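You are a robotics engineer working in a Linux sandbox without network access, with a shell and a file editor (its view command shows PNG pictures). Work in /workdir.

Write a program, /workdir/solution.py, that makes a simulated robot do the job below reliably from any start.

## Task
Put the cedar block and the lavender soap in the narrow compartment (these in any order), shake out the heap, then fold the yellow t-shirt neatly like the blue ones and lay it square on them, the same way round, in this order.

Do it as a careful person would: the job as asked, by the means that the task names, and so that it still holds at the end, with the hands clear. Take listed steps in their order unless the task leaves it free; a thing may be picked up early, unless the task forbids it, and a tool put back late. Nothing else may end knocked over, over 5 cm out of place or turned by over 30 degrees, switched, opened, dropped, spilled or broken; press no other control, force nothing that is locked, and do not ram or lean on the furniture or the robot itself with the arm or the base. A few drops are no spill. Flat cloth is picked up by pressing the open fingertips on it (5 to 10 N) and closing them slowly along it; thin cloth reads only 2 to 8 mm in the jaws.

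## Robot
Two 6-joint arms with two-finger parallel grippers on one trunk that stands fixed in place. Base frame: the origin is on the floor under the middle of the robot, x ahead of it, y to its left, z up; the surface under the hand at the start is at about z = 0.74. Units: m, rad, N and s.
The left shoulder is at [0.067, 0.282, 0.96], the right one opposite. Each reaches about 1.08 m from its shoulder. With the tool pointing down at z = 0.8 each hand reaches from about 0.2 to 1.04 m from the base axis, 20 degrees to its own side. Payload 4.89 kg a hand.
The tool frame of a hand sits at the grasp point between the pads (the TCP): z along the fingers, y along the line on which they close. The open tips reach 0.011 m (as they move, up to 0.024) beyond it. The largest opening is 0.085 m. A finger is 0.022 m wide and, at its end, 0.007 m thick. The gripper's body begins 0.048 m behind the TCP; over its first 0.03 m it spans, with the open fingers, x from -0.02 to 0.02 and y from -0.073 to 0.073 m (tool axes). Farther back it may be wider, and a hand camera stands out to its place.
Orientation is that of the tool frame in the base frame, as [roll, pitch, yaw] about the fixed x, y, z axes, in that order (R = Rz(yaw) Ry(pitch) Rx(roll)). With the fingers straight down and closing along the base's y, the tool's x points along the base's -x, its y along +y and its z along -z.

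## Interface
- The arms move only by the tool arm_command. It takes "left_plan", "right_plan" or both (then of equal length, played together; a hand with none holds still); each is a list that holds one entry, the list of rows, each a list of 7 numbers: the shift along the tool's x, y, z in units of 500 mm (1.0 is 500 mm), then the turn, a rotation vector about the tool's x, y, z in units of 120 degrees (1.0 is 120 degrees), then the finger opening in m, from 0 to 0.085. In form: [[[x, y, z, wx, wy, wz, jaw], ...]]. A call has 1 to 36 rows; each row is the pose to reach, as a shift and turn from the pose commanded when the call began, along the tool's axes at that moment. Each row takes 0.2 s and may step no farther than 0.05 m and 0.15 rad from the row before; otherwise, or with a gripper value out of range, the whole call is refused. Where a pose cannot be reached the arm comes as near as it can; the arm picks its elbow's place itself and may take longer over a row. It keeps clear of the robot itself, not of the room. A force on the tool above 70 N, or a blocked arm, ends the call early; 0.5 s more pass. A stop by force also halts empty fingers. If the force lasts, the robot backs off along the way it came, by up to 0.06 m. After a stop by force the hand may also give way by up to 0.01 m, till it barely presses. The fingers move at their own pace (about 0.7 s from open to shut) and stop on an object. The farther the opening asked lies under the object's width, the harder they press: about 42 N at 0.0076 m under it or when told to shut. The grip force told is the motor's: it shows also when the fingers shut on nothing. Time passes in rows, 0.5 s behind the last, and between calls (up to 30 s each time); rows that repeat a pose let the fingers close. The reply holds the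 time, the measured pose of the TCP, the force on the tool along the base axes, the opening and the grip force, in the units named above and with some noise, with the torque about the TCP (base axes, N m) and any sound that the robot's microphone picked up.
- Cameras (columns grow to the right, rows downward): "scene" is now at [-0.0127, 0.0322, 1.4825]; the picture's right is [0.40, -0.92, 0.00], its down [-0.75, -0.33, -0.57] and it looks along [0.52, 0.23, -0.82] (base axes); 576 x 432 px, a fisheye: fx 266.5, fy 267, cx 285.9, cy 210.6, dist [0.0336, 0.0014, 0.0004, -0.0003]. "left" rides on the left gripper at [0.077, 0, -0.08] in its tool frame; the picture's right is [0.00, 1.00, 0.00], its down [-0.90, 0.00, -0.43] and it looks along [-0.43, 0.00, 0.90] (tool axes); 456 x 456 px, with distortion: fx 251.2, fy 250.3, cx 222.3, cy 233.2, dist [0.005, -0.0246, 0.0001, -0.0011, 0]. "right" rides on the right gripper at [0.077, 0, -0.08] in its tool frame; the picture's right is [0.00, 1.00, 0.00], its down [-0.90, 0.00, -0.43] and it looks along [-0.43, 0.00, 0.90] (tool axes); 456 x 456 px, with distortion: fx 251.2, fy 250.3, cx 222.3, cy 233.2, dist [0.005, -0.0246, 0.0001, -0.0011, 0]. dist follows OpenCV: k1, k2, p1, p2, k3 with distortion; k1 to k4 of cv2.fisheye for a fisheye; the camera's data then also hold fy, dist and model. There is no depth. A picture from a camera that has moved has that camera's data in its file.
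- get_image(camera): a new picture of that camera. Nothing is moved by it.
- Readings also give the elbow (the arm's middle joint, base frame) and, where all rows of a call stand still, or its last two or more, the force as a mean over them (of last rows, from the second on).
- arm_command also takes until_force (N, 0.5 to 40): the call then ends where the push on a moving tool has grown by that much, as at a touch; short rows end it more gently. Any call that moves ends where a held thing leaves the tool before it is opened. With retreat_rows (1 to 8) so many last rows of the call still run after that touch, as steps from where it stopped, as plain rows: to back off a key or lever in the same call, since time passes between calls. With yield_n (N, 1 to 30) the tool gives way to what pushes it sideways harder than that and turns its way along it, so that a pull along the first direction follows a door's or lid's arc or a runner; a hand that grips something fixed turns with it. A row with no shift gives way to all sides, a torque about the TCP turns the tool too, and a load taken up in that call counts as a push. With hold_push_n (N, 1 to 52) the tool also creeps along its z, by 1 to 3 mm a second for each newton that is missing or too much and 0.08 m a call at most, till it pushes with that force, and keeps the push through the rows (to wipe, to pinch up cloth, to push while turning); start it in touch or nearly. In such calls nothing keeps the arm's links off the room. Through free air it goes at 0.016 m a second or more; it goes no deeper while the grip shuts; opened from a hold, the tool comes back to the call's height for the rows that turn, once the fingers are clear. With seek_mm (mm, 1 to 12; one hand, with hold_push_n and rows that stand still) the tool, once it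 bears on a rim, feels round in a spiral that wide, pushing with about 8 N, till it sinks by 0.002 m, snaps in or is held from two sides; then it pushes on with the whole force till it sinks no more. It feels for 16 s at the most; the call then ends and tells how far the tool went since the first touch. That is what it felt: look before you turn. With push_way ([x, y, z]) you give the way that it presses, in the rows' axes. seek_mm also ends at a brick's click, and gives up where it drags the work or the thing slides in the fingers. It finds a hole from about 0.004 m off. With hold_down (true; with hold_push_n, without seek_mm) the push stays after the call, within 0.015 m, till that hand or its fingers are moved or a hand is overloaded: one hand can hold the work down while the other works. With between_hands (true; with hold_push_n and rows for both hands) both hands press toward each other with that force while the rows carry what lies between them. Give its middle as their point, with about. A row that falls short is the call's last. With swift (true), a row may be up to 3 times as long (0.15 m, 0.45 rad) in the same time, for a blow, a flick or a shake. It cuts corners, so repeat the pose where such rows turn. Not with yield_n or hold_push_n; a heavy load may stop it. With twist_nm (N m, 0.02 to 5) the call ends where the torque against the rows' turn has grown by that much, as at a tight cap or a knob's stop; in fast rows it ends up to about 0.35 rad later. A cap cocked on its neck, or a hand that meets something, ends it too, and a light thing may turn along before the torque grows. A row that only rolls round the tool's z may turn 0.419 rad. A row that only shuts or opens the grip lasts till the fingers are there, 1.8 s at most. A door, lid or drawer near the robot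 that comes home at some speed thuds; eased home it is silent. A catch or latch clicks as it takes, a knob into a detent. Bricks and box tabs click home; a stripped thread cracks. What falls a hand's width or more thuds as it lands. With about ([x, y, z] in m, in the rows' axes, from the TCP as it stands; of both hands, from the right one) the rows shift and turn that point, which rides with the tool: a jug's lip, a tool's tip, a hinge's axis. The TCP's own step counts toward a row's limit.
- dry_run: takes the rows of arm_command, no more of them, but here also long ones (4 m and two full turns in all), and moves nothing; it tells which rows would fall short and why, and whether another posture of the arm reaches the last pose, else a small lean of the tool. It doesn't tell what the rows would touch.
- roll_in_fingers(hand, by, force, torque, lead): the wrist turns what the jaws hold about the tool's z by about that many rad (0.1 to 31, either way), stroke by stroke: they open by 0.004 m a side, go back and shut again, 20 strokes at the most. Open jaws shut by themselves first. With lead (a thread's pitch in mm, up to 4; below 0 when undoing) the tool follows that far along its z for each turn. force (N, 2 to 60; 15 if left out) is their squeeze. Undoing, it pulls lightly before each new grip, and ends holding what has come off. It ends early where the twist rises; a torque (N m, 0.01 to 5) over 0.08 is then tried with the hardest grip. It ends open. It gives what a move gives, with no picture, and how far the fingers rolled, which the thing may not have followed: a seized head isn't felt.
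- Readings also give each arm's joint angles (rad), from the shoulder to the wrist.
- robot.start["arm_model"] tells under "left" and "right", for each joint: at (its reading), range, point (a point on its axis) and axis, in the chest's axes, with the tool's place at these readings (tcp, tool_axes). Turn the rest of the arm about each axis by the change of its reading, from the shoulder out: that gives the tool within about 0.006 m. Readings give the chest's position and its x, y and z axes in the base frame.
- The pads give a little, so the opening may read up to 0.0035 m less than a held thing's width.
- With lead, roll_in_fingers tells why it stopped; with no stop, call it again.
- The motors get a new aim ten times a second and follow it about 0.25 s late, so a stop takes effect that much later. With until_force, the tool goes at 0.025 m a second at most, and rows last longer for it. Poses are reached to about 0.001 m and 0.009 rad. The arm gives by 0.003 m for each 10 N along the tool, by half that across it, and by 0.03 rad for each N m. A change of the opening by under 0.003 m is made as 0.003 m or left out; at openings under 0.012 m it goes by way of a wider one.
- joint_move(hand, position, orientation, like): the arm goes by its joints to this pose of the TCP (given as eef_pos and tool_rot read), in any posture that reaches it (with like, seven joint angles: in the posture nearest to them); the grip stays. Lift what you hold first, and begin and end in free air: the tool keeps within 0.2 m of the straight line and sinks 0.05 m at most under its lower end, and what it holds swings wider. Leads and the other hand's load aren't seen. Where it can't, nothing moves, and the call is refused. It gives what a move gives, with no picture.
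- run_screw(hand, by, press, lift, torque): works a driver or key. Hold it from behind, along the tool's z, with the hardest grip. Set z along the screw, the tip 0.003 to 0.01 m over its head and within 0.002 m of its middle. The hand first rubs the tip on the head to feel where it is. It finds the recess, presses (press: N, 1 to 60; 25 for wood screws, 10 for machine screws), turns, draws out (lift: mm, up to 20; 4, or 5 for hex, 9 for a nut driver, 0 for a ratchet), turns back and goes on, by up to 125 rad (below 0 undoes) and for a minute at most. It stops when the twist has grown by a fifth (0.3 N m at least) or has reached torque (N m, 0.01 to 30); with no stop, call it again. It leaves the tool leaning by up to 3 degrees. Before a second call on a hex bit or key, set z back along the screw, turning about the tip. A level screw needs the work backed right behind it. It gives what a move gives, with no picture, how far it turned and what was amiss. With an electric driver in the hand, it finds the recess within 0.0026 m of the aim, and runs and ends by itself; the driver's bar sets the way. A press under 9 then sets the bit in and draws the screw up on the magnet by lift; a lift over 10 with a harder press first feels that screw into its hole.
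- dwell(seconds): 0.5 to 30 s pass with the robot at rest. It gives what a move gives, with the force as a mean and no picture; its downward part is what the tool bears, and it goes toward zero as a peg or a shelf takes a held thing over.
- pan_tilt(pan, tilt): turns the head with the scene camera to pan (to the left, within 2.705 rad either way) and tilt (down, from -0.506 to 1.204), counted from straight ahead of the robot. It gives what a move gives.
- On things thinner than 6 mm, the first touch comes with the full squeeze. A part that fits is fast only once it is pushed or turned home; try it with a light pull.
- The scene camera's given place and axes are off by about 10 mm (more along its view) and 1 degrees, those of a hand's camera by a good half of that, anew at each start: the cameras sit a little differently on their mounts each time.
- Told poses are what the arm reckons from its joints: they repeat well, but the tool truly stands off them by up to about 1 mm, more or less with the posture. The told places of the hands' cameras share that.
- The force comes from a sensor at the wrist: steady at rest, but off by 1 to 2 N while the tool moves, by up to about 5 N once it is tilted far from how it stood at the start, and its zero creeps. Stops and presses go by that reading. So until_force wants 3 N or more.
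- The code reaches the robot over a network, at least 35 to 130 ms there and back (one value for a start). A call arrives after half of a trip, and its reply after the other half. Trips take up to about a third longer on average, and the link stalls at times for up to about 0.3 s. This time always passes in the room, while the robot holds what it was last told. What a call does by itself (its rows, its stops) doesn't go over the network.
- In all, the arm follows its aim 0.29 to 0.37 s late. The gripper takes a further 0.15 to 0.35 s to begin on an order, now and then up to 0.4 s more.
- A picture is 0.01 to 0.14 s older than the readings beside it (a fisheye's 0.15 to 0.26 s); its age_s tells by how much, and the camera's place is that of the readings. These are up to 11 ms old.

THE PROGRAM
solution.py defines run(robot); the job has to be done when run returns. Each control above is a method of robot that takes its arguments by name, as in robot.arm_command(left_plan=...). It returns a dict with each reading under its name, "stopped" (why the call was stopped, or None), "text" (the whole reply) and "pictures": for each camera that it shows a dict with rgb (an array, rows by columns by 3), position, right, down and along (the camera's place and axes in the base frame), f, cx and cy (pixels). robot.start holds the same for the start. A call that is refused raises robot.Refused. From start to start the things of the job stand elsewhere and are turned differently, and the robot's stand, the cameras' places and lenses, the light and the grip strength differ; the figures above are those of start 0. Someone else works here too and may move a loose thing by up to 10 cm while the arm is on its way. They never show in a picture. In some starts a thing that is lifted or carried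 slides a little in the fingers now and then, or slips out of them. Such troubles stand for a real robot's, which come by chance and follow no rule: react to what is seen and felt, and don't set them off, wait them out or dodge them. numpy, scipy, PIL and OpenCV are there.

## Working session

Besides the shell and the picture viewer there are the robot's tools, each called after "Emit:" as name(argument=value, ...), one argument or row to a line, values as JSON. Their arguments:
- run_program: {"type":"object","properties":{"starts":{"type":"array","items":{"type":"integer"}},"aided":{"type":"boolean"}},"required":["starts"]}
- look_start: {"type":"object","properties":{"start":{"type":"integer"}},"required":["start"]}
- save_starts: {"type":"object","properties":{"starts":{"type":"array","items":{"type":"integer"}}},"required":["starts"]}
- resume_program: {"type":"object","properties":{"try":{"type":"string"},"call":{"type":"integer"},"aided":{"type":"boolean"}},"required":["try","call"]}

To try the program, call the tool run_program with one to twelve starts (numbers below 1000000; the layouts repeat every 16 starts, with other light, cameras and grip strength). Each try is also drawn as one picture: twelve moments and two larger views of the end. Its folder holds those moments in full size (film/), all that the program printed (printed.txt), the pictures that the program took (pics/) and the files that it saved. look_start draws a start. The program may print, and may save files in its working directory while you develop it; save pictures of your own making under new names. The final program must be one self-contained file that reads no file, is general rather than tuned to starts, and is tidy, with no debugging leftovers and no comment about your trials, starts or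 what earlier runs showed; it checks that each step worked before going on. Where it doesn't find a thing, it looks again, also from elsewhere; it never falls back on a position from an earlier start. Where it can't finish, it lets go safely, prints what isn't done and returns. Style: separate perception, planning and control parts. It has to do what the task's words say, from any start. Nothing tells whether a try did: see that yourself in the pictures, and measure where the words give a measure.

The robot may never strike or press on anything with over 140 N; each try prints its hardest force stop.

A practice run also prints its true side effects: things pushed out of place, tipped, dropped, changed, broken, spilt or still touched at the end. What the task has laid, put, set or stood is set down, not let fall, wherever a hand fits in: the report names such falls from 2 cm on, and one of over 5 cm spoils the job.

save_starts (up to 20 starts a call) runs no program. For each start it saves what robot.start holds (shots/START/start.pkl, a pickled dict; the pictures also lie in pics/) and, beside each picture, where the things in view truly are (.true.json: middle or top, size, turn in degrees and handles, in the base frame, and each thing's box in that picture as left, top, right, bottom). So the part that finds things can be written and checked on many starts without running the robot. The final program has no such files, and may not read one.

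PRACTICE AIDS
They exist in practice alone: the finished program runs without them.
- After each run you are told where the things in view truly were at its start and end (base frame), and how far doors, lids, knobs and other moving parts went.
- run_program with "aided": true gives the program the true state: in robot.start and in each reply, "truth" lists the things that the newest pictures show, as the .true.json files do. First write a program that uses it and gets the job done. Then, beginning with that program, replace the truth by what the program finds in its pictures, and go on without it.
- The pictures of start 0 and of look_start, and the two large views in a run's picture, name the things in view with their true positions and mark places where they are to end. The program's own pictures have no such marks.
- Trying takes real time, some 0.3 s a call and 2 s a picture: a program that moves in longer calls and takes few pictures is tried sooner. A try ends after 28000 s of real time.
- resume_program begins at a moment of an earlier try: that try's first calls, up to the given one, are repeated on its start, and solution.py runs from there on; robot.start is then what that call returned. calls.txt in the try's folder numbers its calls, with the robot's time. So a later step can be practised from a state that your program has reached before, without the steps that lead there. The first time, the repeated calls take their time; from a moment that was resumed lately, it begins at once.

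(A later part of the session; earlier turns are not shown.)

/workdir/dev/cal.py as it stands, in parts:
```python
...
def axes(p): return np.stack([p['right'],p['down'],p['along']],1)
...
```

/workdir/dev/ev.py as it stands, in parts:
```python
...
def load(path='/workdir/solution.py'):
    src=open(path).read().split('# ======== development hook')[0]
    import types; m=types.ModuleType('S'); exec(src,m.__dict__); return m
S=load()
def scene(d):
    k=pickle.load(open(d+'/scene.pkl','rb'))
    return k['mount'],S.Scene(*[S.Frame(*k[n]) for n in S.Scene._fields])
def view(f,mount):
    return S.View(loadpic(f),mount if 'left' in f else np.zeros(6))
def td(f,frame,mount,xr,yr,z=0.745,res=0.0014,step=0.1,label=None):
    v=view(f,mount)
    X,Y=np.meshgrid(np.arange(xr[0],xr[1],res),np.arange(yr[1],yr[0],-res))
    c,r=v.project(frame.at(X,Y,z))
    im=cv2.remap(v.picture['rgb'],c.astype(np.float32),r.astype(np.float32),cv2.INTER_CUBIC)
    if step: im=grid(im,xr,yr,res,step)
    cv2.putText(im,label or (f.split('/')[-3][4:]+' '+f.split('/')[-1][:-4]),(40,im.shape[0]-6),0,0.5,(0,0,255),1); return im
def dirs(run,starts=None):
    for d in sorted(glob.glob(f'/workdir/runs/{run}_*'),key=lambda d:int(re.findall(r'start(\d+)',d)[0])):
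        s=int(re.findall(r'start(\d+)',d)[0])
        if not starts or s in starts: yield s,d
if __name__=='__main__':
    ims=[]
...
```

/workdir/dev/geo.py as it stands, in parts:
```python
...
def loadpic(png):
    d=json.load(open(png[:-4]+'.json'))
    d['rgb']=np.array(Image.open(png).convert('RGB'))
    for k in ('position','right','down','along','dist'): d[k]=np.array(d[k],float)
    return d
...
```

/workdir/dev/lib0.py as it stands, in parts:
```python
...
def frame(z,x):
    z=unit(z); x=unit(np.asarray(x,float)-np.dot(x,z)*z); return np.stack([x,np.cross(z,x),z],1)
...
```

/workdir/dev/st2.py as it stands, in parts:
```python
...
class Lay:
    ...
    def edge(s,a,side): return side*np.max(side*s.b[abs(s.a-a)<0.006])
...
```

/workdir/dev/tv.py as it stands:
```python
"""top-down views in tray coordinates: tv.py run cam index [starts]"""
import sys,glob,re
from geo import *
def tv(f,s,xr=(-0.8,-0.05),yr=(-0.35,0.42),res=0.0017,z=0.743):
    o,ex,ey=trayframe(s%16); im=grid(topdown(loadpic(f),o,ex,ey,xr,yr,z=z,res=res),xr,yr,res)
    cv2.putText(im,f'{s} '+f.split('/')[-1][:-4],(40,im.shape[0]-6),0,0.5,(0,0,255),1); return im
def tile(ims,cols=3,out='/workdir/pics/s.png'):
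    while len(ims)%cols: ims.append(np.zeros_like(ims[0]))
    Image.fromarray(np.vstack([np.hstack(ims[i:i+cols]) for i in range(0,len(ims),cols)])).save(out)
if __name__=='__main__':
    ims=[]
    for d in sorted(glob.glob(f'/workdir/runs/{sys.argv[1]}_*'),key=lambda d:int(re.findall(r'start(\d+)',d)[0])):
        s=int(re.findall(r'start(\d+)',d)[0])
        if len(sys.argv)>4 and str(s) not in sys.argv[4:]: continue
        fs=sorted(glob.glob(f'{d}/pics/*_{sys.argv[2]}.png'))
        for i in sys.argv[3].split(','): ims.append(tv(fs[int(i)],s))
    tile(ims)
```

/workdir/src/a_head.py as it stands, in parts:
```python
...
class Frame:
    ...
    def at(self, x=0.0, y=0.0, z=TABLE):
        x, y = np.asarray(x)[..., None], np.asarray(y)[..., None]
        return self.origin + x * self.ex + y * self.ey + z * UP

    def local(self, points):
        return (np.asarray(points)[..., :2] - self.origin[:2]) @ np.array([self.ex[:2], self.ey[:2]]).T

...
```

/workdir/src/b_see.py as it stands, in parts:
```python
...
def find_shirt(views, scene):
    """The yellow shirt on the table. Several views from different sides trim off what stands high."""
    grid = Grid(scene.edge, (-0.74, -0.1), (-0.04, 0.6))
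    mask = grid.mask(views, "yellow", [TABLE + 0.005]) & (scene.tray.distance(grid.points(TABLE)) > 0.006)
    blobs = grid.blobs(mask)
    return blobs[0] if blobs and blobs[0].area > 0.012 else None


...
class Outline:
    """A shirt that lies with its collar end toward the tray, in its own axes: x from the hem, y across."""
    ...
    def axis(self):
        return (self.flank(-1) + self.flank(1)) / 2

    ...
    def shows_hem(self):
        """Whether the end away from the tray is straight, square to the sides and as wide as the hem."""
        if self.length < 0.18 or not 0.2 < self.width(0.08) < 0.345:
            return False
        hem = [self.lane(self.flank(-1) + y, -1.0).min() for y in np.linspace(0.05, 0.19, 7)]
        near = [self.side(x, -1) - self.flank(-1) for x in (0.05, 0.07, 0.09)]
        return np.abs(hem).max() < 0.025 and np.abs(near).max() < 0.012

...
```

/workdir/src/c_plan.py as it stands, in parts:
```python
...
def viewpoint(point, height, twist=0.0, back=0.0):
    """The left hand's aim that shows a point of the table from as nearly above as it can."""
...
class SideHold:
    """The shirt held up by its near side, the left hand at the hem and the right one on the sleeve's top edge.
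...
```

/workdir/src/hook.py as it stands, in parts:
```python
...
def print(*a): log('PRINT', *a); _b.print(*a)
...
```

View /workdir/pics/s16.png

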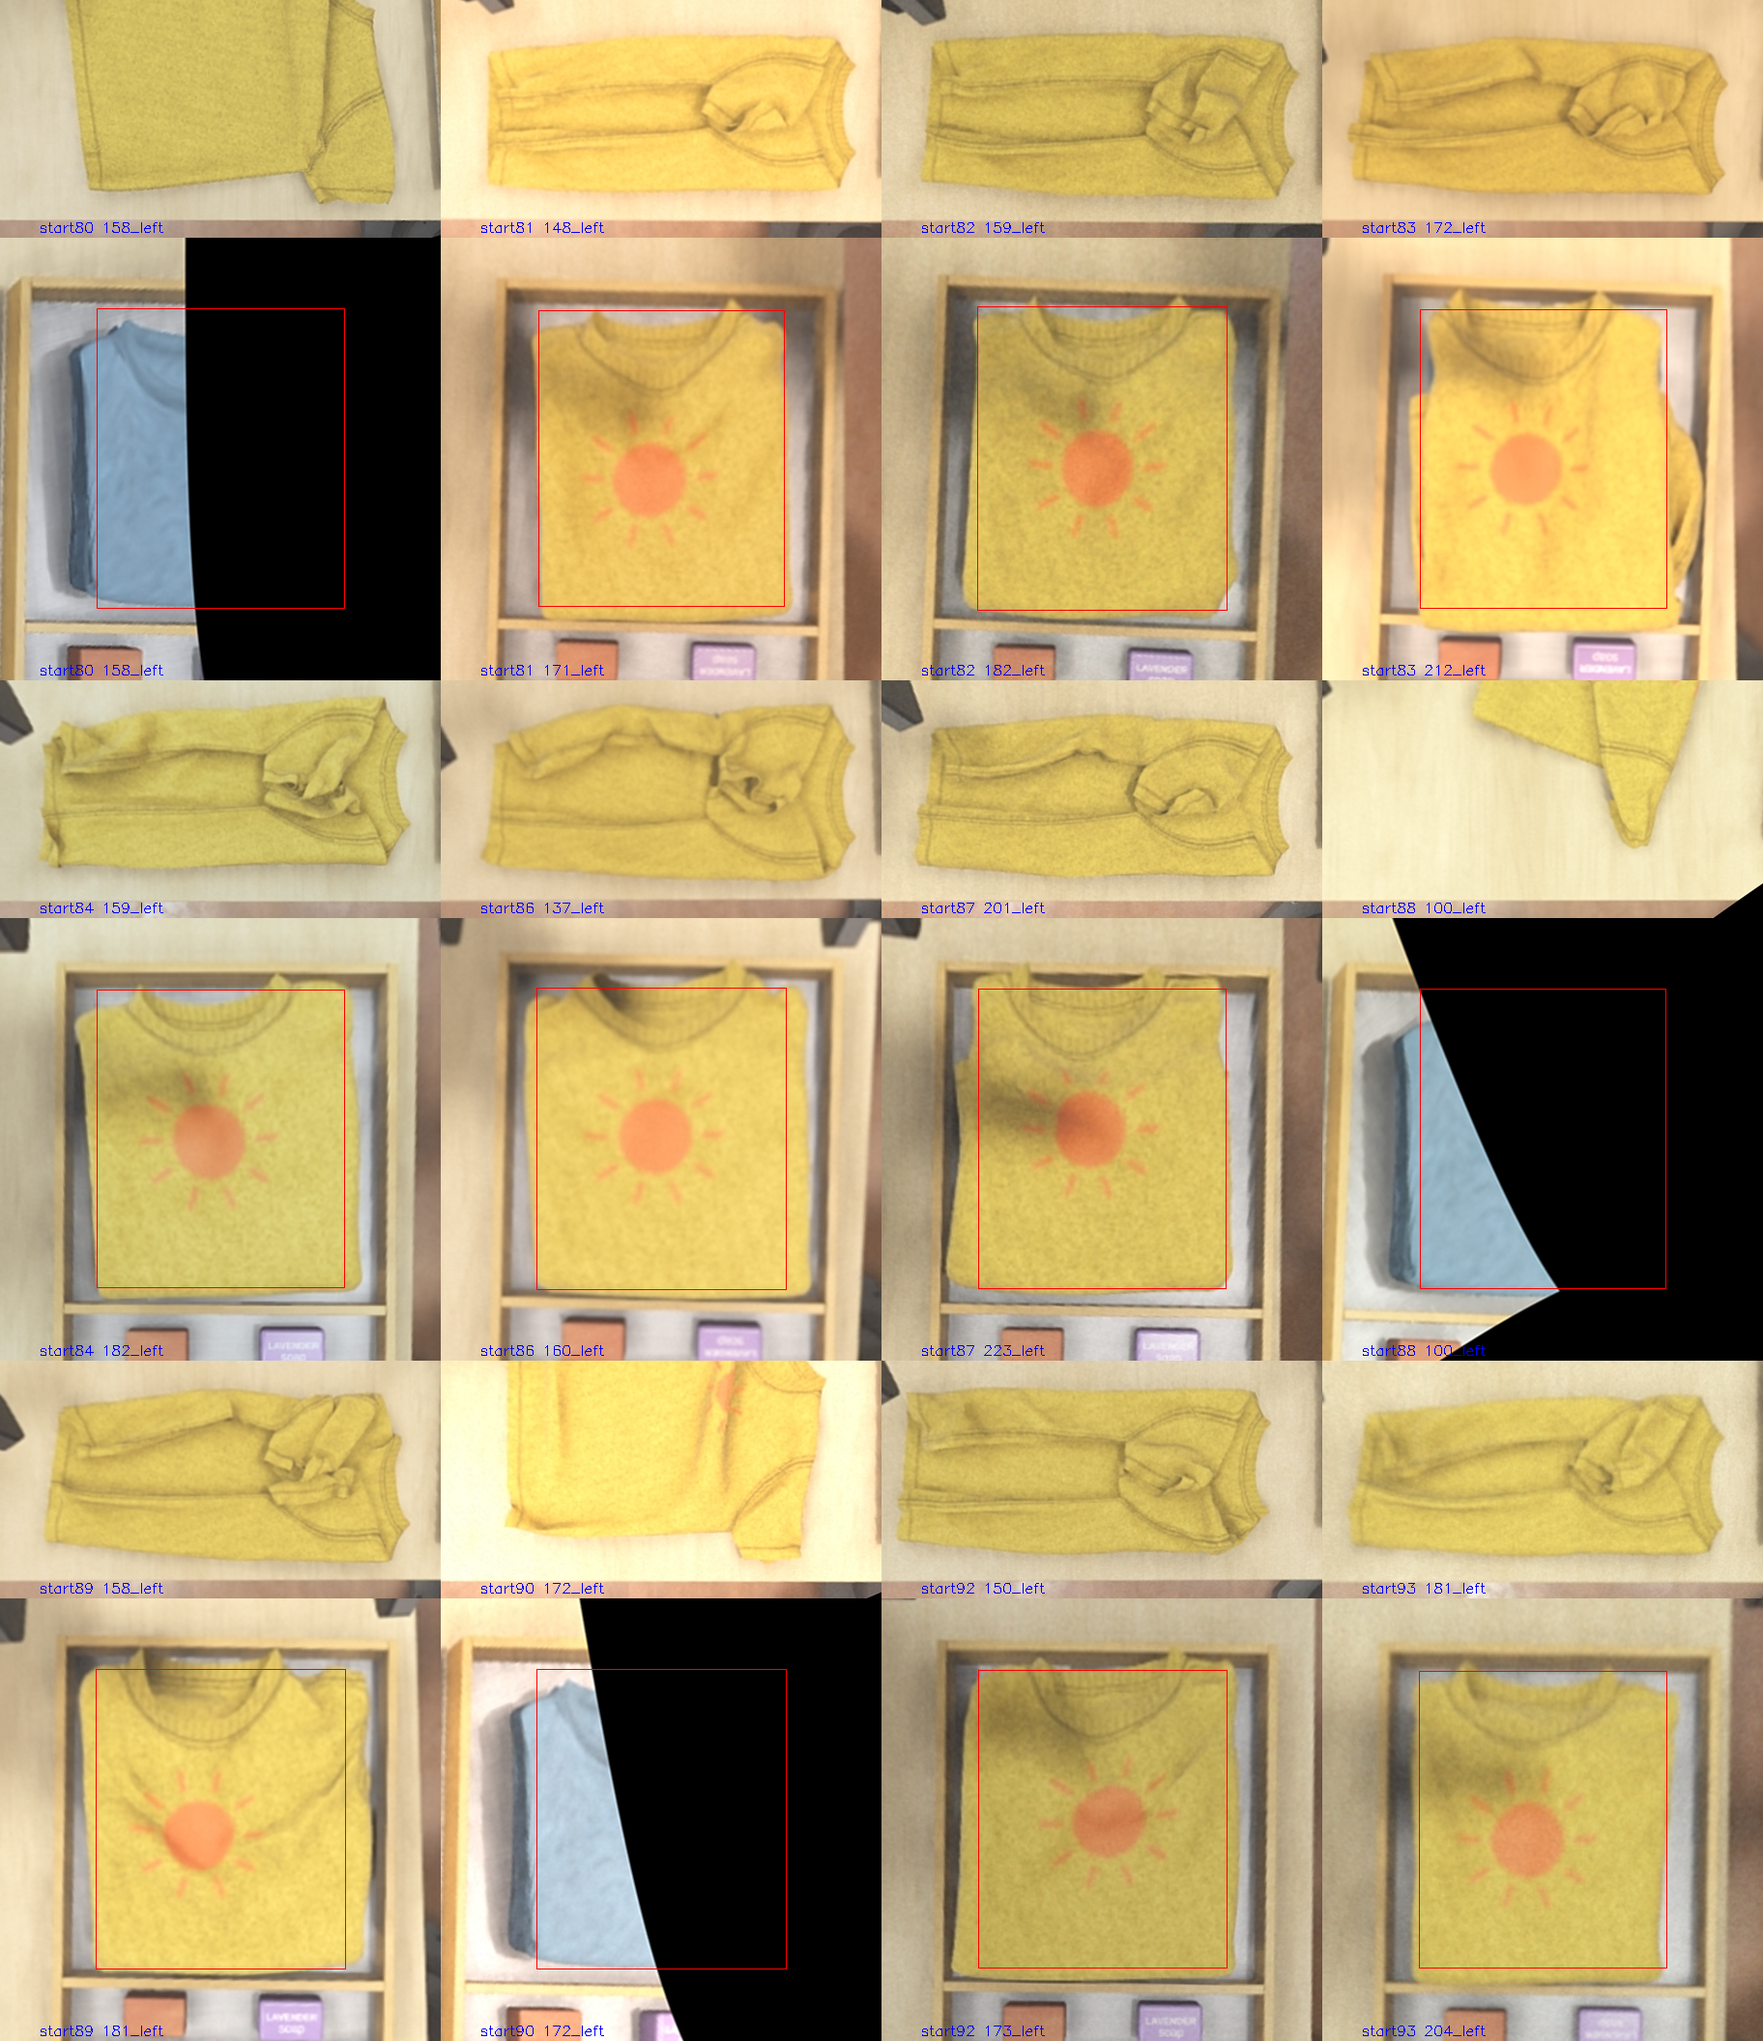

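View /workdir/pics/s.png

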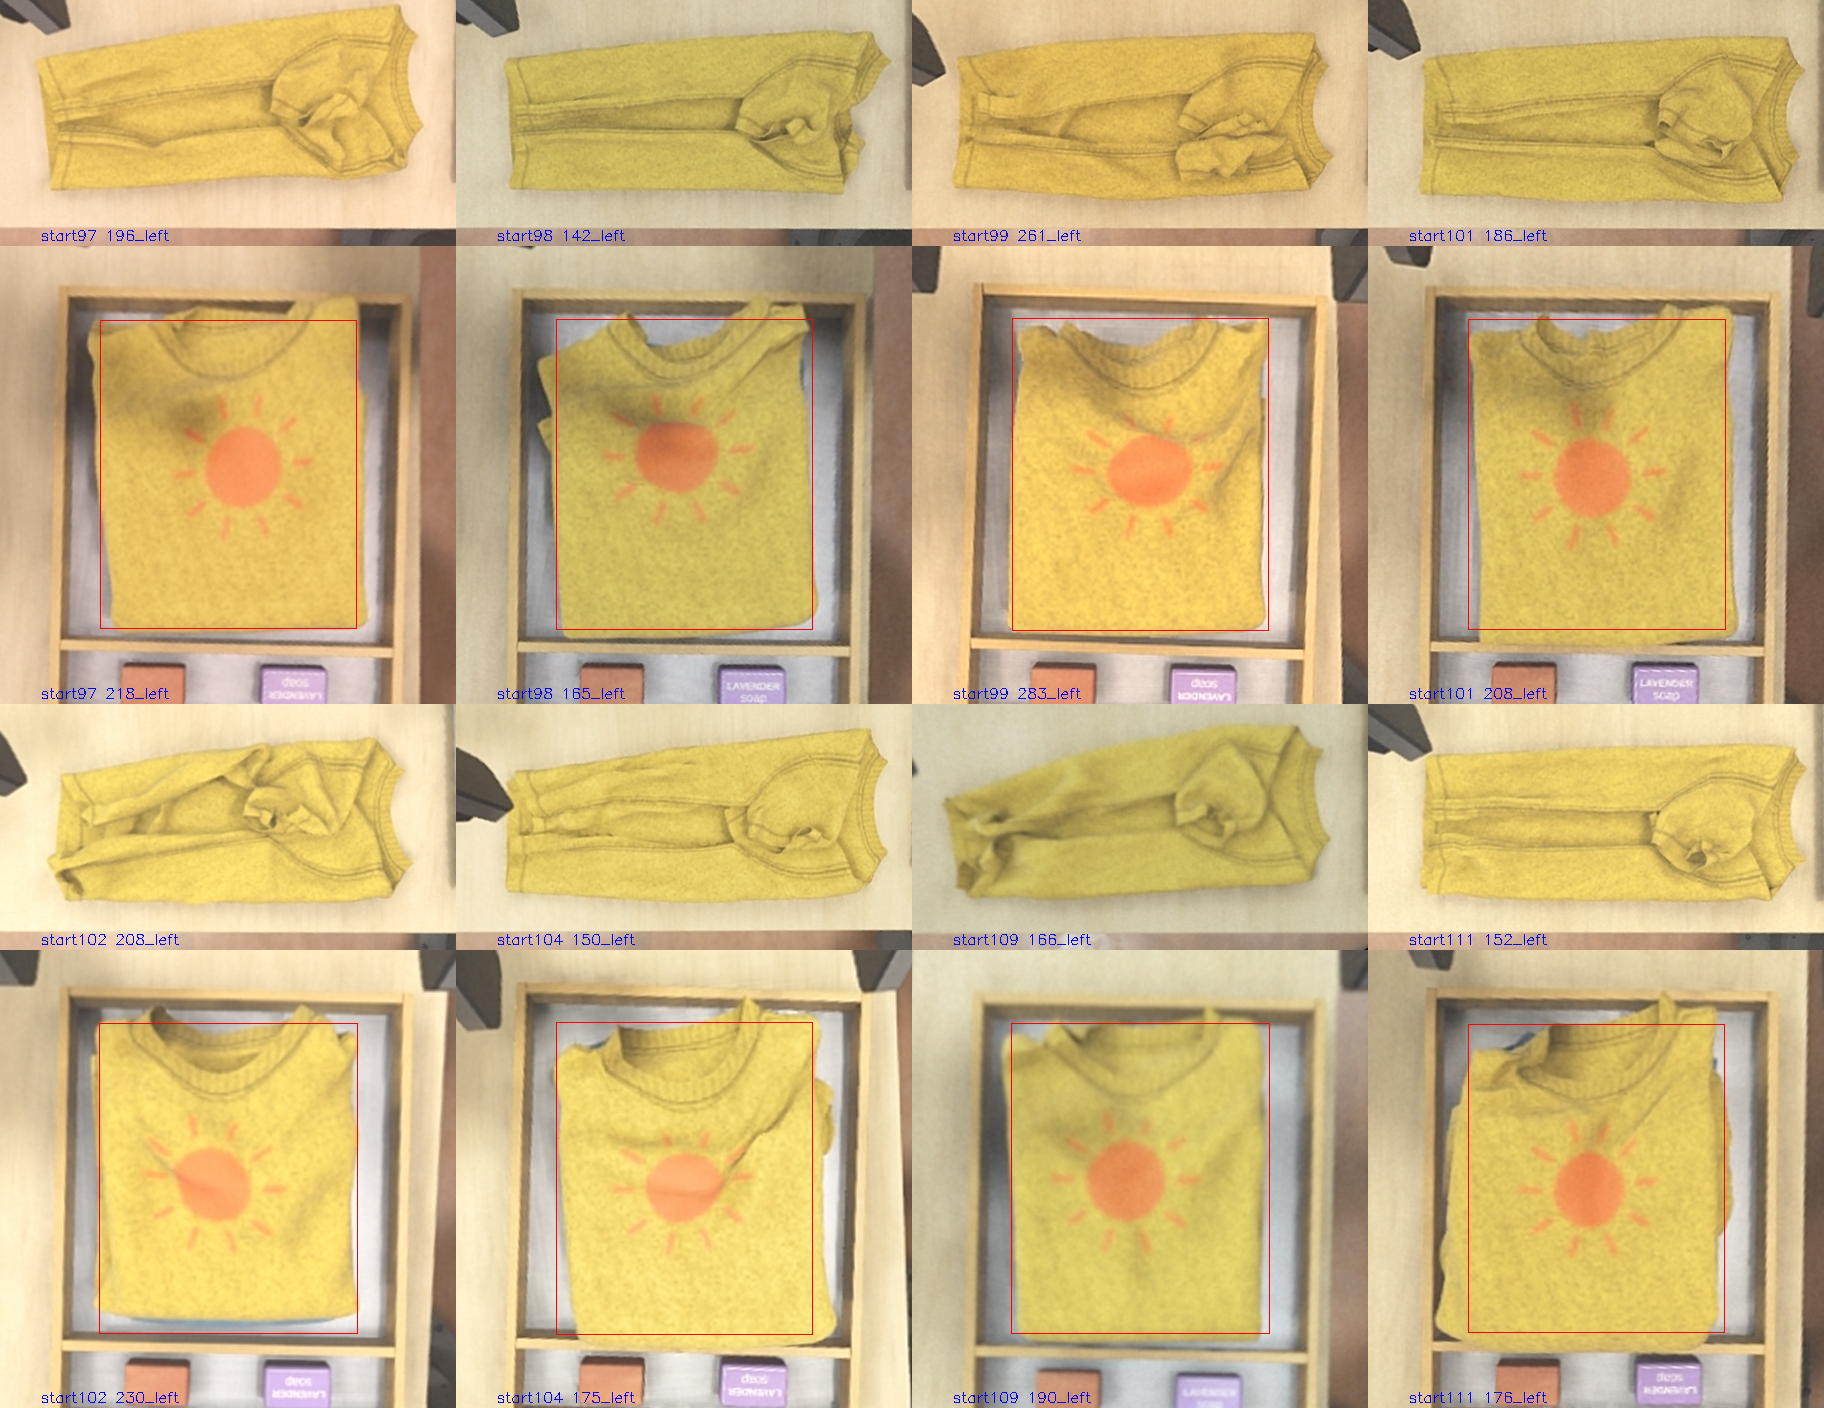

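```bash
cd /workdir/runs; for s in 97 98 99 101 102 104 109 111; do echo == $s; grep -E "lay_strip" 017_start$s/log.txt | grep -v TRUE | cut -c1-200 | tail -9; done 2>&1 | grep -v OUTLINE | awk '{print}' | cut -c1-190
```

```text
== 97
t=332.0 real=2250 lay_strip n=19 {} l:[0.492 0.035 0.856] F[-1.  0.  0.] gap 0.0444 r:[ 0.649 -0.112  0.858] F[ 0. -1.  1.] gap 0.0427  
t=333.5 real=2254 lay_strip n=4 {} l:[0.514 0.013 0.747] F[-1. -0.  0.] gap 0.0444 r:[ 0.626 -0.092  0.746] F[ 1. -1.  0.] gap 0.0427  
t=335.1 real=2263 lay_strip n=5 {'hold_push_n': 7} l:[0.515 0.013 0.742] F[-2.  0.  7.] gap 0.0449 r:[ 0.626 -0.092  0.742] F[-0. -1.  6.] gap 0.0427  
t=337.4 real=2281 lay_strip n=1 {'hold_push_n': 7} l:[0.516 0.012 0.745] F[-1. -0.  8.] gap 0.0031 r:[ 0.627 -0.092  0.745] F[1. 1. 7.] gap 0.0031  
t=345.4 real=2334 lay_strip n=36 {} l:[ 0.614 -0.267  1.225] F[-3. -0. -0.] gap 0.0031 r:[ 0.494 -0.382  1.238] F[ 2.  1. -0.] gap 0.0029  
t=350.2 real=2370 lay_strip n=20 {} l:[ 0.369 -0.021  0.971] F[-3. -2.  0.] gap 0.0031 r:[ 0.25  -0.138  0.985] F[ 2.  1. -0.] gap 0.0029  
t=353.4 real=2402 lay_strip n=12 {} l:[ 0.587 -0.242  0.81 ] F[-2. -3.  1.] gap 0.0031 r:[ 0.479 -0.367  0.81 ] F[3. 2. 1.] gap 0.0029  
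t=354.9 real=2416 lay_strip n=1 {} l:[ 0.587 -0.241  0.814] F[-1. -0.  1.] gap 0.0403 r:[ 0.478 -0.367  0.814] F[ 1.  0. -0.] gap 0.0401  
t=356.2 real=2425 lay_strip n=3 {} l:[ 0.611 -0.266  0.893] F[-1. -1. -1.] gap 0.0403 r:[ 0.504 -0.392  0.894] F[ 1.  0. -0.] gap 0.0401  
== 98
t=227.1 real=1720 lay_strip n=19 {} l:[0.488 0.063 0.857] F[0. 0. 0.] gap 0.0432 r:[ 0.604 -0.116  0.856] F[-1.  0.  0.] gap 0.0432  
t=228.5 real=1725 lay_strip n=4 {} l:[0.505 0.038 0.747] F[-0.  0.  1.] gap 0.0432 r:[ 0.588 -0.09   0.746] F[-0.  0.  0.] gap 0.0432  
t=230.2 real=1739 lay_strip n=5 {'hold_push_n': 7} l:[0.506 0.038 0.741] F[-0. -0.  5.] gap 0.0435 r:[ 0.589 -0.09   0.742] F[-0.  0.  6.] gap 0.0435  
t=232.3 real=1765 lay_strip n=1 {'hold_push_n': 7} l:[0.506 0.038 0.743] F[1. 0. 8.] gap 0.0038 r:[ 0.588 -0.09   0.744] F[0. 1. 9.] gap 0.0038  
t=239.7 real=1842 lay_strip n=33 {} l:[ 0.608 -0.264  1.199] F[-0. -0. -0.] gap 0.0035 r:[ 0.5   -0.379  1.237] F[-0.  1. -0.] gap 0.0035  
t=244.2 real=1883 lay_strip n=19 {} l:[ 0.367 -0.032  0.959] F[ 0. -0. -0.] gap 0.0035 r:[ 0.257 -0.145  0.997] F[-0.  0. -0.] gap 0.0035  
t=247.4 real=1918 lay_strip n=12 {} l:[ 0.572 -0.231  0.81 ] F[-0. -0.  1.] gap 0.0035 r:[ 0.49  -0.371  0.811] F[-0.  2.  2.] gap 0.0035  
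t=248.9 real=1933 lay_strip n=1 {} l:[ 0.572 -0.231  0.814] F[-1.  0.  0.] gap 0.0397 r:[ 0.49  -0.371  0.815] F[-0.  1.  0.] gap 0.0406  
t=250.5 real=1942 lay_strip n=3 {} l:[ 0.596 -0.256  0.895] F[-0.  0. -0.] gap 0.0397 r:[ 0.515 -0.396  0.894] F[-0.  1.  0.] gap 0.0406  
== 99
t=502.3 real=2853 lay_strip n=19 {} l:[0.596 0.167 0.856] F[0. 0. 0.] gap 0.0437 r:[0.735 0.023 0.854] F[ 0. -0. -0.] gap 0.0437  
t=503.8 real=2855 lay_strip n=4 {} l:[0.616 0.145 0.747] F[0. 0. 1.] gap 0.0437 r:[0.718 0.043 0.748] F[-0. -0.  1.] gap 0.0437  
t=505.4 real=2865 lay_strip n=5 {'hold_push_n': 7} l:[0.617 0.145 0.743] F[0. 0. 6.] gap 0.0439 r:[0.717 0.043 0.742] F[-0. -1.  6.] gap 0.0437  
t=507.4 real=2877 lay_strip n=1 {'hold_push_n': 7} l:[0.617 0.144 0.745] F[-0.  1.  8.] gap 0.0036 r:[0.718 0.044 0.744] F[0. 0. 8.] gap 0.0036  
t=515.0 real=2929 lay_strip n=34 {} l:[ 0.709 -0.164  1.223] F[-0. -1.  1.] gap 0.0031 r:[ 0.6   -0.269  1.229] F[0. 0. 0.] gap 0.0031  
t=519.8 real=2962 lay_strip n=20 {} l:[0.472 0.082 0.973] F[ 0. -1. -0.] gap 0.0031 r:[ 0.362 -0.023  0.978] F[ 0. -0. -0.] gap 0.0031  
t=522.7 real=2985 lay_strip n=11 {} l:[ 0.686 -0.14   0.81 ] F[ 0. -1. -0.] gap 0.0031 r:[ 0.581 -0.25   0.811] F[1. 1. 0.] gap 0.0031  
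t=524.2 real=2996 lay_strip n=1 {} l:[ 0.686 -0.14   0.814] F[ 1. -0. -2.] gap 0.0403 r:[ 0.581 -0.25   0.816] F[0. 0. 0.] gap 0.0403  
t=526.3 real=3002 lay_strip n=3 {} l:[ 0.711 -0.165  0.894] F[ 1.  0. -1.] gap 0.0403 r:[ 0.605 -0.276  0.895] F[0. 0. 0.] gap 0.0403  
== 101
t=338.8 real=2202 lay_strip n=19 {} l:[0.528 0.115 0.857] F[1. 0. 0.] gap 0.0432 r:[ 0.671 -0.039  0.857] F[ 0. -1.  0.] gap 0.0429  
t=340.4 real=2206 lay_strip n=4 {} l:[0.547 0.095 0.747] F[ 0. -0.  0.] gap 0.0432 r:[ 0.652 -0.018  0.747] F[ 0. -1.  1.] gap 0.0429  
t=342.1 real=2217 lay_strip n=5 {'hold_push_n': 7} l:[0.548 0.094 0.742] F[-1.  0.  6.] gap 0.0436 r:[ 0.652 -0.017  0.742] F[ 0. -0.  7.] gap 0.0432  
t=344.1 real=2233 lay_strip n=1 {'hold_push_n': 7} l:[0.548 0.095 0.744] F[0. 1. 7.] gap 0.0036 r:[ 0.652 -0.016  0.744] F[2. 1. 8.] gap 0.0023  
t=351.3 real=2281 lay_strip n=32 {} l:[ 0.68  -0.191  1.228] F[-1. -2.  0.] gap 0.0033 r:[ 0.567 -0.312  1.238] F[ 0. -0.  0.] gap 0.0023  
t=356.3 real=2315 lay_strip n=20 {} l:[0.425 0.048 0.972] F[-1. -0. -0.] gap 0.0033 r:[ 0.311 -0.074  0.981] F[2. 0. 0.] gap 0.0023  
t=359.5 real=2345 lay_strip n=12 {} l:[ 0.652 -0.17   0.81 ] F[-0.  1. -0.] gap 0.0033 r:[ 0.547 -0.296  0.811] F[3. 0. 0.] gap 0.0023  
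t=361.3 real=2359 lay_strip n=1 {} l:[ 0.652 -0.17   0.814] F[-0.  1. -0.] gap 0.0403 r:[ 0.547 -0.296  0.815] F[ 2.  0. -0.] gap 0.0403  
t=362.6 real=2368 lay_strip n=3 {} l:[ 0.678 -0.194  0.893] F[ 0.  1. -0.] gap 0.0403 r:[ 0.573 -0.321  0.895] F[ 1.  0. -0.] gap 0.0403  
== 102
t=416.5 real=2591 lay_strip n=19 {} l:[0.59  0.235 0.856] F[-1.  1.  1.] gap 0.0444 r:[0.743 0.104 0.855] F[-0. -0. -0.] gap 0.0436  
t=418.1 real=2594 lay_strip n=4 {} l:[0.611 0.216 0.747] F[0. 1. 1.] gap 0.0444 r:[0.721 0.124 0.746] F[-0. -0.  0.] gap 0.0436  
t=419.9 real=2605 lay_strip n=5 {'hold_push_n': 7} l:[0.612 0.216 0.743] F[-2.  0.  4.] gap 0.0444 r:[0.721 0.125 0.741] F[-1. -0.  6.] gap 0.0436  
t=422.1 real=2621 lay_strip n=1 {'hold_push_n': 7} l:[0.613 0.216 0.745] F[-2.  1.  7.] gap 0.0032 r:[0.721 0.125 0.743] F[1. 1. 7.] gap 0.0036  
t=429.8 real=2670 lay_strip n=34 {} l:[ 0.731 -0.085  1.199] F[-1.  0.  0.] gap 0.0027 r:[ 0.628 -0.198  1.197] F[ 0.  1. -0.] gap 0.0032  
t=434.6 real=2703 lay_strip n=19 {} l:[0.498 0.128 0.978] F[ 0. -1.  0.] gap 0.0027 r:[0.395 0.016 0.976] F[ 0.  0. -0.] gap 0.0032  
t=437.8 real=2730 lay_strip n=11 {} l:[ 0.708 -0.066  0.811] F[-1. -1.  1.] gap 0.0027 r:[ 0.603 -0.178  0.813] F[ 1. -0.  0.] gap 0.0032  
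t=439.6 real=2745 lay_strip n=1 {} l:[ 0.707 -0.065  0.815] F[-1. -1. -0.] gap 0.0400 r:[ 0.603 -0.178  0.816] F[ 0. -1.  0.] gap 0.0404  
t=441.0 real=2753 lay_strip n=3 {} l:[ 0.733 -0.089  0.894] F[ 0. -0. -0.] gap 0.0400 r:[ 0.628 -0.202  0.896] F[ 1. -1. -0.] gap 0.0404  
== 104
t=256.0 real=1660 lay_strip n=19 {} l:[0.564 0.281 0.855] F[-1.  0.  0.] gap 0.0460 r:[0.705 0.124 0.855] F[ 0. -0. -0.] gap 0.0437  
t=257.4 real=1666 lay_strip n=4 {} l:[0.583 0.257 0.747] F[-1.  1.  1.] gap 0.0460 r:[0.686 0.146 0.747] F[0. 0. 0.] gap 0.0437  
t=259.8 real=1688 lay_strip n=5 {'hold_push_n': 7} l:[0.584 0.258 0.742] F[-0.  2.  9.] gap 0.0437 r:[0.686 0.147 0.742] F[ 1. -1.  6.] gap 0.0439  
t=265.4 real=1763 lay_strip n=1 {'hold_push_n': 7} l:[0.584 0.257 0.745] F[1. 2. 5.] gap 0.0065 r:[0.686 0.147 0.744] F[0. 2. 7.] gap 0.0039  
t=274.5 real=1845 lay_strip n=38 {} l:[ 0.702 -0.061  1.231] F[-1.  0. -0.] gap 0.0031 r:[ 0.584 -0.171  1.246] F[ 2.  1. -1.] gap 0.0031  
t=278.9 real=1881 lay_strip n=18 {} l:[0.459 0.195 0.97 ] F[-1. -0.  1.] gap 0.0031 r:[0.344 0.086 0.984] F[ 1.  0. -0.] gap 0.0031  
t=282.2 real=1916 lay_strip n=12 {} l:[ 0.676 -0.034  0.811] F[0. 0. 2.] gap 0.0036 r:[ 0.569 -0.154  0.812] F[ 0.  1. -1.] gap 0.0031  
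t=283.8 real=1929 lay_strip n=1 {} l:[ 0.676 -0.033  0.815] F[ 0. -0.  1.] gap 0.0403 r:[ 0.57  -0.154  0.816] F[-0.  0. -1.] gap 0.0403  
t=286.0 real=1938 lay_strip n=3 {} l:[ 0.7   -0.059  0.895] F[ 1. -0.  1.] gap 0.0403 r:[ 0.594 -0.179  0.896] F[-0.  0. -2.] gap 0.0403  
== 109
t=288.6 real=1933 lay_strip n=20 {} l:[0.66  0.144 0.858] F[1. 0. 0.] gap 0.0445 r:[0.82  0.011 0.853] F[-0.  0. -0.] gap 0.0428  
t=290.1 real=1937 lay_strip n=4 {} l:[0.684 0.125 0.746] F[0. 1. 1.] gap 0.0445 r:[0.798 0.03  0.747] F[-1.  1.  1.] gap 0.0428  
t=291.7 real=1947 lay_strip n=5 {'hold_push_n': 7} l:[0.685 0.124 0.742] F[-1.  1.  7.] gap 0.0447 r:[0.798 0.031 0.742] F[-1.  0.  6.] gap 0.0432  
t=294.2 real=1968 lay_strip n=1 {'hold_push_n': 7} l:[0.685 0.124 0.744] F[1. 2. 6.] gap 0.0040 r:[0.798 0.031 0.745] F[-0.  2.  7.] gap 0.0045  
t=304.0 real=2050 lay_strip n=41 {} l:[ 0.784 -0.155  1.226] F[ 0.  2. -1.] gap 0.0035 r:[ 0.674 -0.269  1.233] F[ 0.  1. -0.] gap 0.0035  
t=309.0 real=2089 lay_strip n=21 {} l:[0.538 0.083 0.973] F[-0.  0.  0.] gap 0.0035 r:[ 0.427 -0.029  0.982] F[0. 1. 0.] gap 0.0035  
t=312.1 real=2116 lay_strip n=11 {} l:[ 0.758 -0.132  0.81 ] F[-1. -0.  1.] gap 0.0035 r:[ 0.655 -0.25   0.811] F[-2.  0.  2.] gap 0.0035  
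t=313.7 real=2131 lay_strip n=1 {} l:[ 0.758 -0.132  0.813] F[-0.  0.  0.] gap 0.0405 r:[ 0.655 -0.25   0.815] F[-3. -0.  0.] gap 0.0405  
t=315.0 real=2140 lay_strip n=3 {} l:[ 0.784 -0.157  0.893] F[ 0.  0. -0.] gap 0.0405 r:[ 0.68  -0.274  0.896] F[-2.  1.  1.] gap 0.0405  
== 111
t=259.9 real=1718 lay_strip n=19 {} l:[0.513 0.161 0.856] F[0. 0. 1.] gap 0.0432 r:[0.634 0.001 0.857] F[ 0. -1.  0.] gap 0.0435  
t=261.5 real=1724 lay_strip n=4 {} l:[0.531 0.135 0.747] F[ 0. -0.  0.] gap 0.0435 r:[0.617 0.023 0.746] F[ 1. -1.  0.] gap 0.0435  
t=263.2 real=1741 lay_strip n=5 {'hold_push_n': 7} l:[0.532 0.135 0.742] F[ 1. -0.  5.] gap 0.0435 r:[0.617 0.024 0.741] F[ 1. -2.  6.] gap 0.0435  
t=269.0 real=1816 lay_strip n=1 {'hold_push_n': 7} l:[0.532 0.134 0.744] F[2. 1. 7.] gap 0.0038 r:[0.617 0.025 0.744] F[1. 0. 7.] gap 0.0070  
t=276.2 real=1877 lay_strip n=32 {} l:[ 0.642 -0.148  1.224] F[-1. -2.  0.] gap 0.0035 r:[ 0.54  -0.254  1.244] F[ 1.  0. -1.] gap 0.0035  
t=280.8 real=1913 lay_strip n=18 {} l:[0.391 0.092 0.966] F[-1. -2.  0.] gap 0.0035 r:[ 0.288 -0.017  0.987] F[ 1.  0. -0.] gap 0.0035  
t=285.0 real=1956 lay_strip n=12 {} l:[ 0.611 -0.123  0.811] F[-1. -0. -0.] gap 0.0035 r:[ 0.522 -0.245  0.81 ] F[ 1. -0.  0.] gap 0.0035  
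t=286.7 real=1973 lay_strip n=1 {} l:[ 0.611 -0.123  0.815] F[-0.  1. -2.] gap 0.0397 r:[ 0.521 -0.245  0.815] F[ 1. -1. -0.] gap 0.0403  
t=288.4 real=1984 lay_strip n=3 {} l:[ 0.636 -0.147  0.896] F[-0. -0. -1.] gap 0.0397 r:[ 0.547 -0.269  0.895] F[ 1. -2. -1.] gap 0.0403  
```

```bash
cd /workdir/dev; cat > fs.py <<'EOF'
"""fs.py RUN starts: the left pictures taken while folding the sides (before near, trim, before far, trim, strip)"""
from ev import *
ims=[]
for s,d in dirs(sys.argv[1],[int(a) for a in sys.argv[2:]]):
    m,sc=scene(d); fs=sorted(glob.glob(d+'/pics/*_left.png'),key=lambda f:int(f.split('/')[-1].split('_')[0]))
    ps=[loadpic(f) for f in fs]
    on=[f for f,p in zip(fs,ps) if sc.edge.local(p['position'])[0]<-0.17]
    for f in on[-5:]: ims.append(td(f,sc.edge,m,(-0.68,-0.12),(-0.06,0.46),res=0.0016,step=0))
tile(ims,5)
EOF
python fs.py 017 98 104 111 101
```

```text
(no output)
```

View /workdir/pics/s.png

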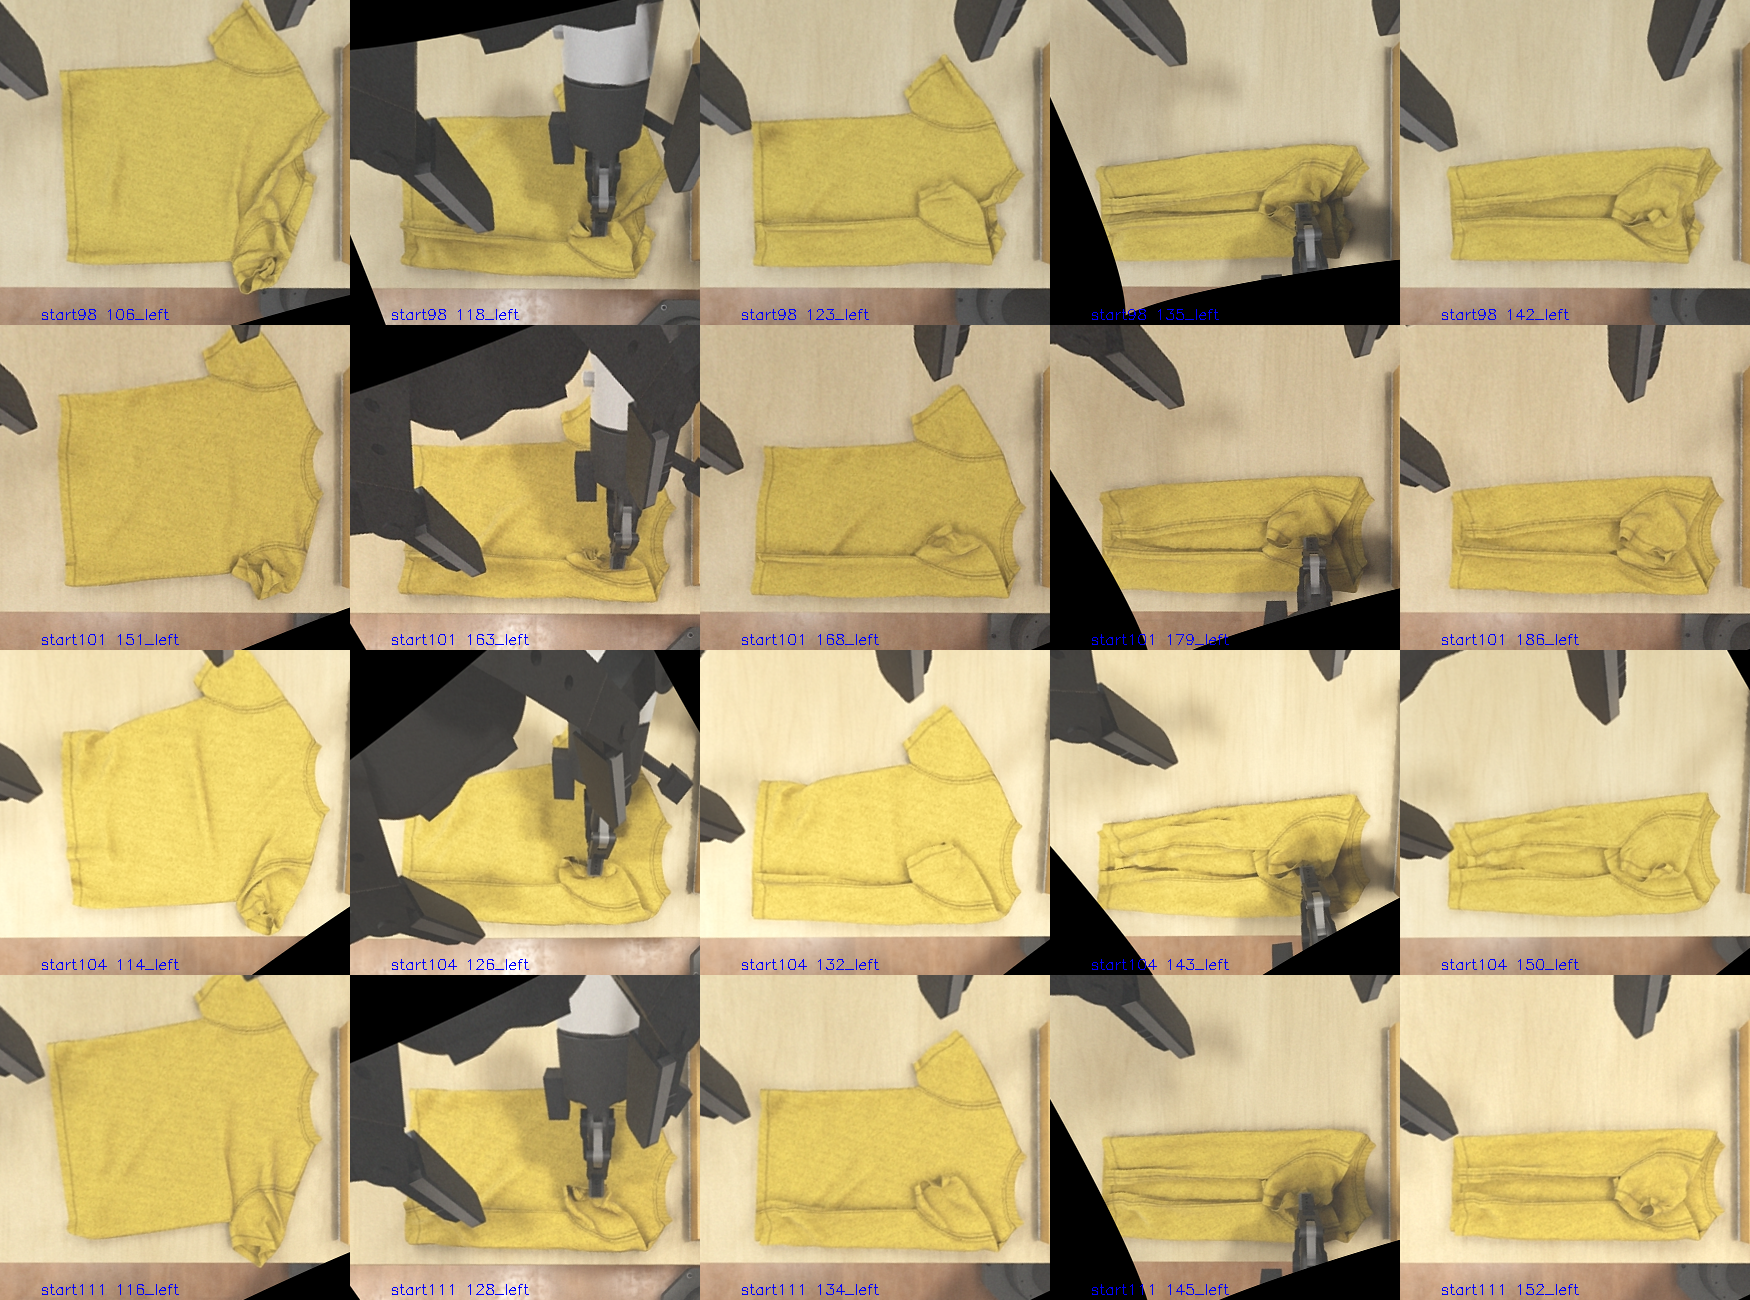

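```bash
cd /workdir; ls runs/017_start101; python - <<'EOF'
import json,glob
f=sorted(glob.glob('shots/0/pics/*scene*.true.json'))[0]
d=json.load(open(f))
for t in (d if isinstance(d,list) else d.get('things',d)):
    if 'shirt' in t['name']: print(json.dumps(t)[:1500])
EOF
grep "TRUE stack" runs/017_start101/log.txt | tail -1; grep "TRUE stack" runs/017_start104/log.txt | tail -1;  grep "TRUE stack" runs/016_start81/log.txt | tail -1; cat runs/017_start101/printed.txt
```

```text
calls.txt
film
film.png
log.txt
pics
printed.txt
scene.pkl
solution.py
{"name": "yellow t-shirt", "centre": [0.794, 0.017, 0.772], "corners": [[0.818, 0.137, 0.743], [0.762, 0.126, 0.744], [0.74, -0.098, 0.748], [0.83, -0.085, 0.742]], "top_z": 0.851, "own_corners": [[0.736, 0.072, 0.741], [0.792, 0.025, 0.741], [0.755, -0.086, 0.741], [0.812, 0.11, 0.741]], "lies_open": 0.21, "neck": [0.834, -0.059, 0.745], "box": [338, 138, 395, 186]}
{"name": "folded blue t-shirt", "centre": [0.514, -0.208, 0.776], "size": [0.189, 0.229, 0.021], "yaw": -131.0, "tilt": 0, "foot_top_z": [0.766, 0.787], "box": [375, 208, 446, 276]}
{"name": "folded blue t-shirt", "centre": [0.52, -0.217, 0.755], "size": [0.189, 0.229, 0.021], "yaw": -132.0, "tilt": 0, "foot_top_z": [0.743, 0.767], "box": [374, 232, 444, 278]}
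   TRUE stack [-0.007  0.05   0.796] [0.04  0.044 0.798] [0.071 0.063 0.798] [-0.056  0.036  0.791] [0.003 0.102 0.791] open 0.28 top 0.827 corners [-0.089  0.097] [-0.084 -0.118] [ 0.09  -0.115] [0.095 0.109]
   TRUE stack [-0.013  0.06   0.795] [0.027 0.043 0.795] [0.104 0.05  0.794] [-0.053  0.028  0.803] [-0.003  0.108  0.788] open 0.28 top 0.829 corners [-0.085  0.085] [-0.072 -0.119] [ 0.09  -0.109] [0.086 0.105]
   TRUE stack [-0.003  0.06   0.8  ] [0.034 0.064 0.794] [0.083 0.053 0.798] [-0.035  0.065  0.797] [0.001 0.102 0.788] open 0.28 top 0.825 corners [-0.094  0.096] [-0.087 -0.115] [ 0.094 -0.109] [0.087 0.095]
moves ends side pull pull side
excess 0.014
excess -0.003
Edges: [-0.086  0.094 -0.122  0.118]
Done.
```

```bash
cd /workdir/dev; cat > bs.py <<'EOF'
"""bs.py RUN[,RUN] idx [starts]: views on which moves were chosen, with the planned side hold drawn"""
from ev import *
ims=[]
def views(d,sc):
    fs=[f for f in sorted(glob.glob(d+'/pics/*_left.png'),key=lambda f:int(f.split('/')[-1].split('_')[0])) if int(f.split('/')[-1].split('_')[0])>20]
    want=S.viewpoint(sc.edge.at(-0.39,0.21),0.47); P=want.tip+want.axes@S.CAMERA
    return [f for f in fs if np.linalg.norm(loadpic(f)['position']-P)<0.012]
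xr,yr,res=(-0.7,-0.1),(-0.04,0.53),0.0021
px=lambda sc,p:tuple(int(v) for v in (sc.edge.local(p)-[xr[0],yr[1]])*[1,-1]/res)
if __name__=='__main__':
  for run in sys.argv[1].split(','):
    for s,d in dirs(run,[int(a) for a in sys.argv[3:]]):
        m,sc=scene(d); hi=views(d,sc); i=int(sys.argv[2])
        if len(hi)<=i: continue
        im=td(hi[i],sc.edge,m,xr,yr,res=res,step=0,label=f'{s}:{i}')
        try:
            o=S.Outline(S.find_shirt([view(hi[i],m)],sc),sc.edge)
            cv2.line(im,px(sc,o.frame.at(0,o.axis())),px(sc,o.frame.at(o.length,o.axis())),(0,0,255),1)
            cv2.putText(im,str(o.shows_hem()),(200,15),0,0.5,(0,0,255),1)
            for h,p in S.SideHold(o,sc.edge).pinches.items(): cv2.circle(im,px(sc,p.point),4,(255,0,0),1)
        except Exception as e: print(s,repr(e))
        ims.append(im)
  tile(ims,6)
EOF
python bs.py 016,017 1
```

```text
(no output)
```

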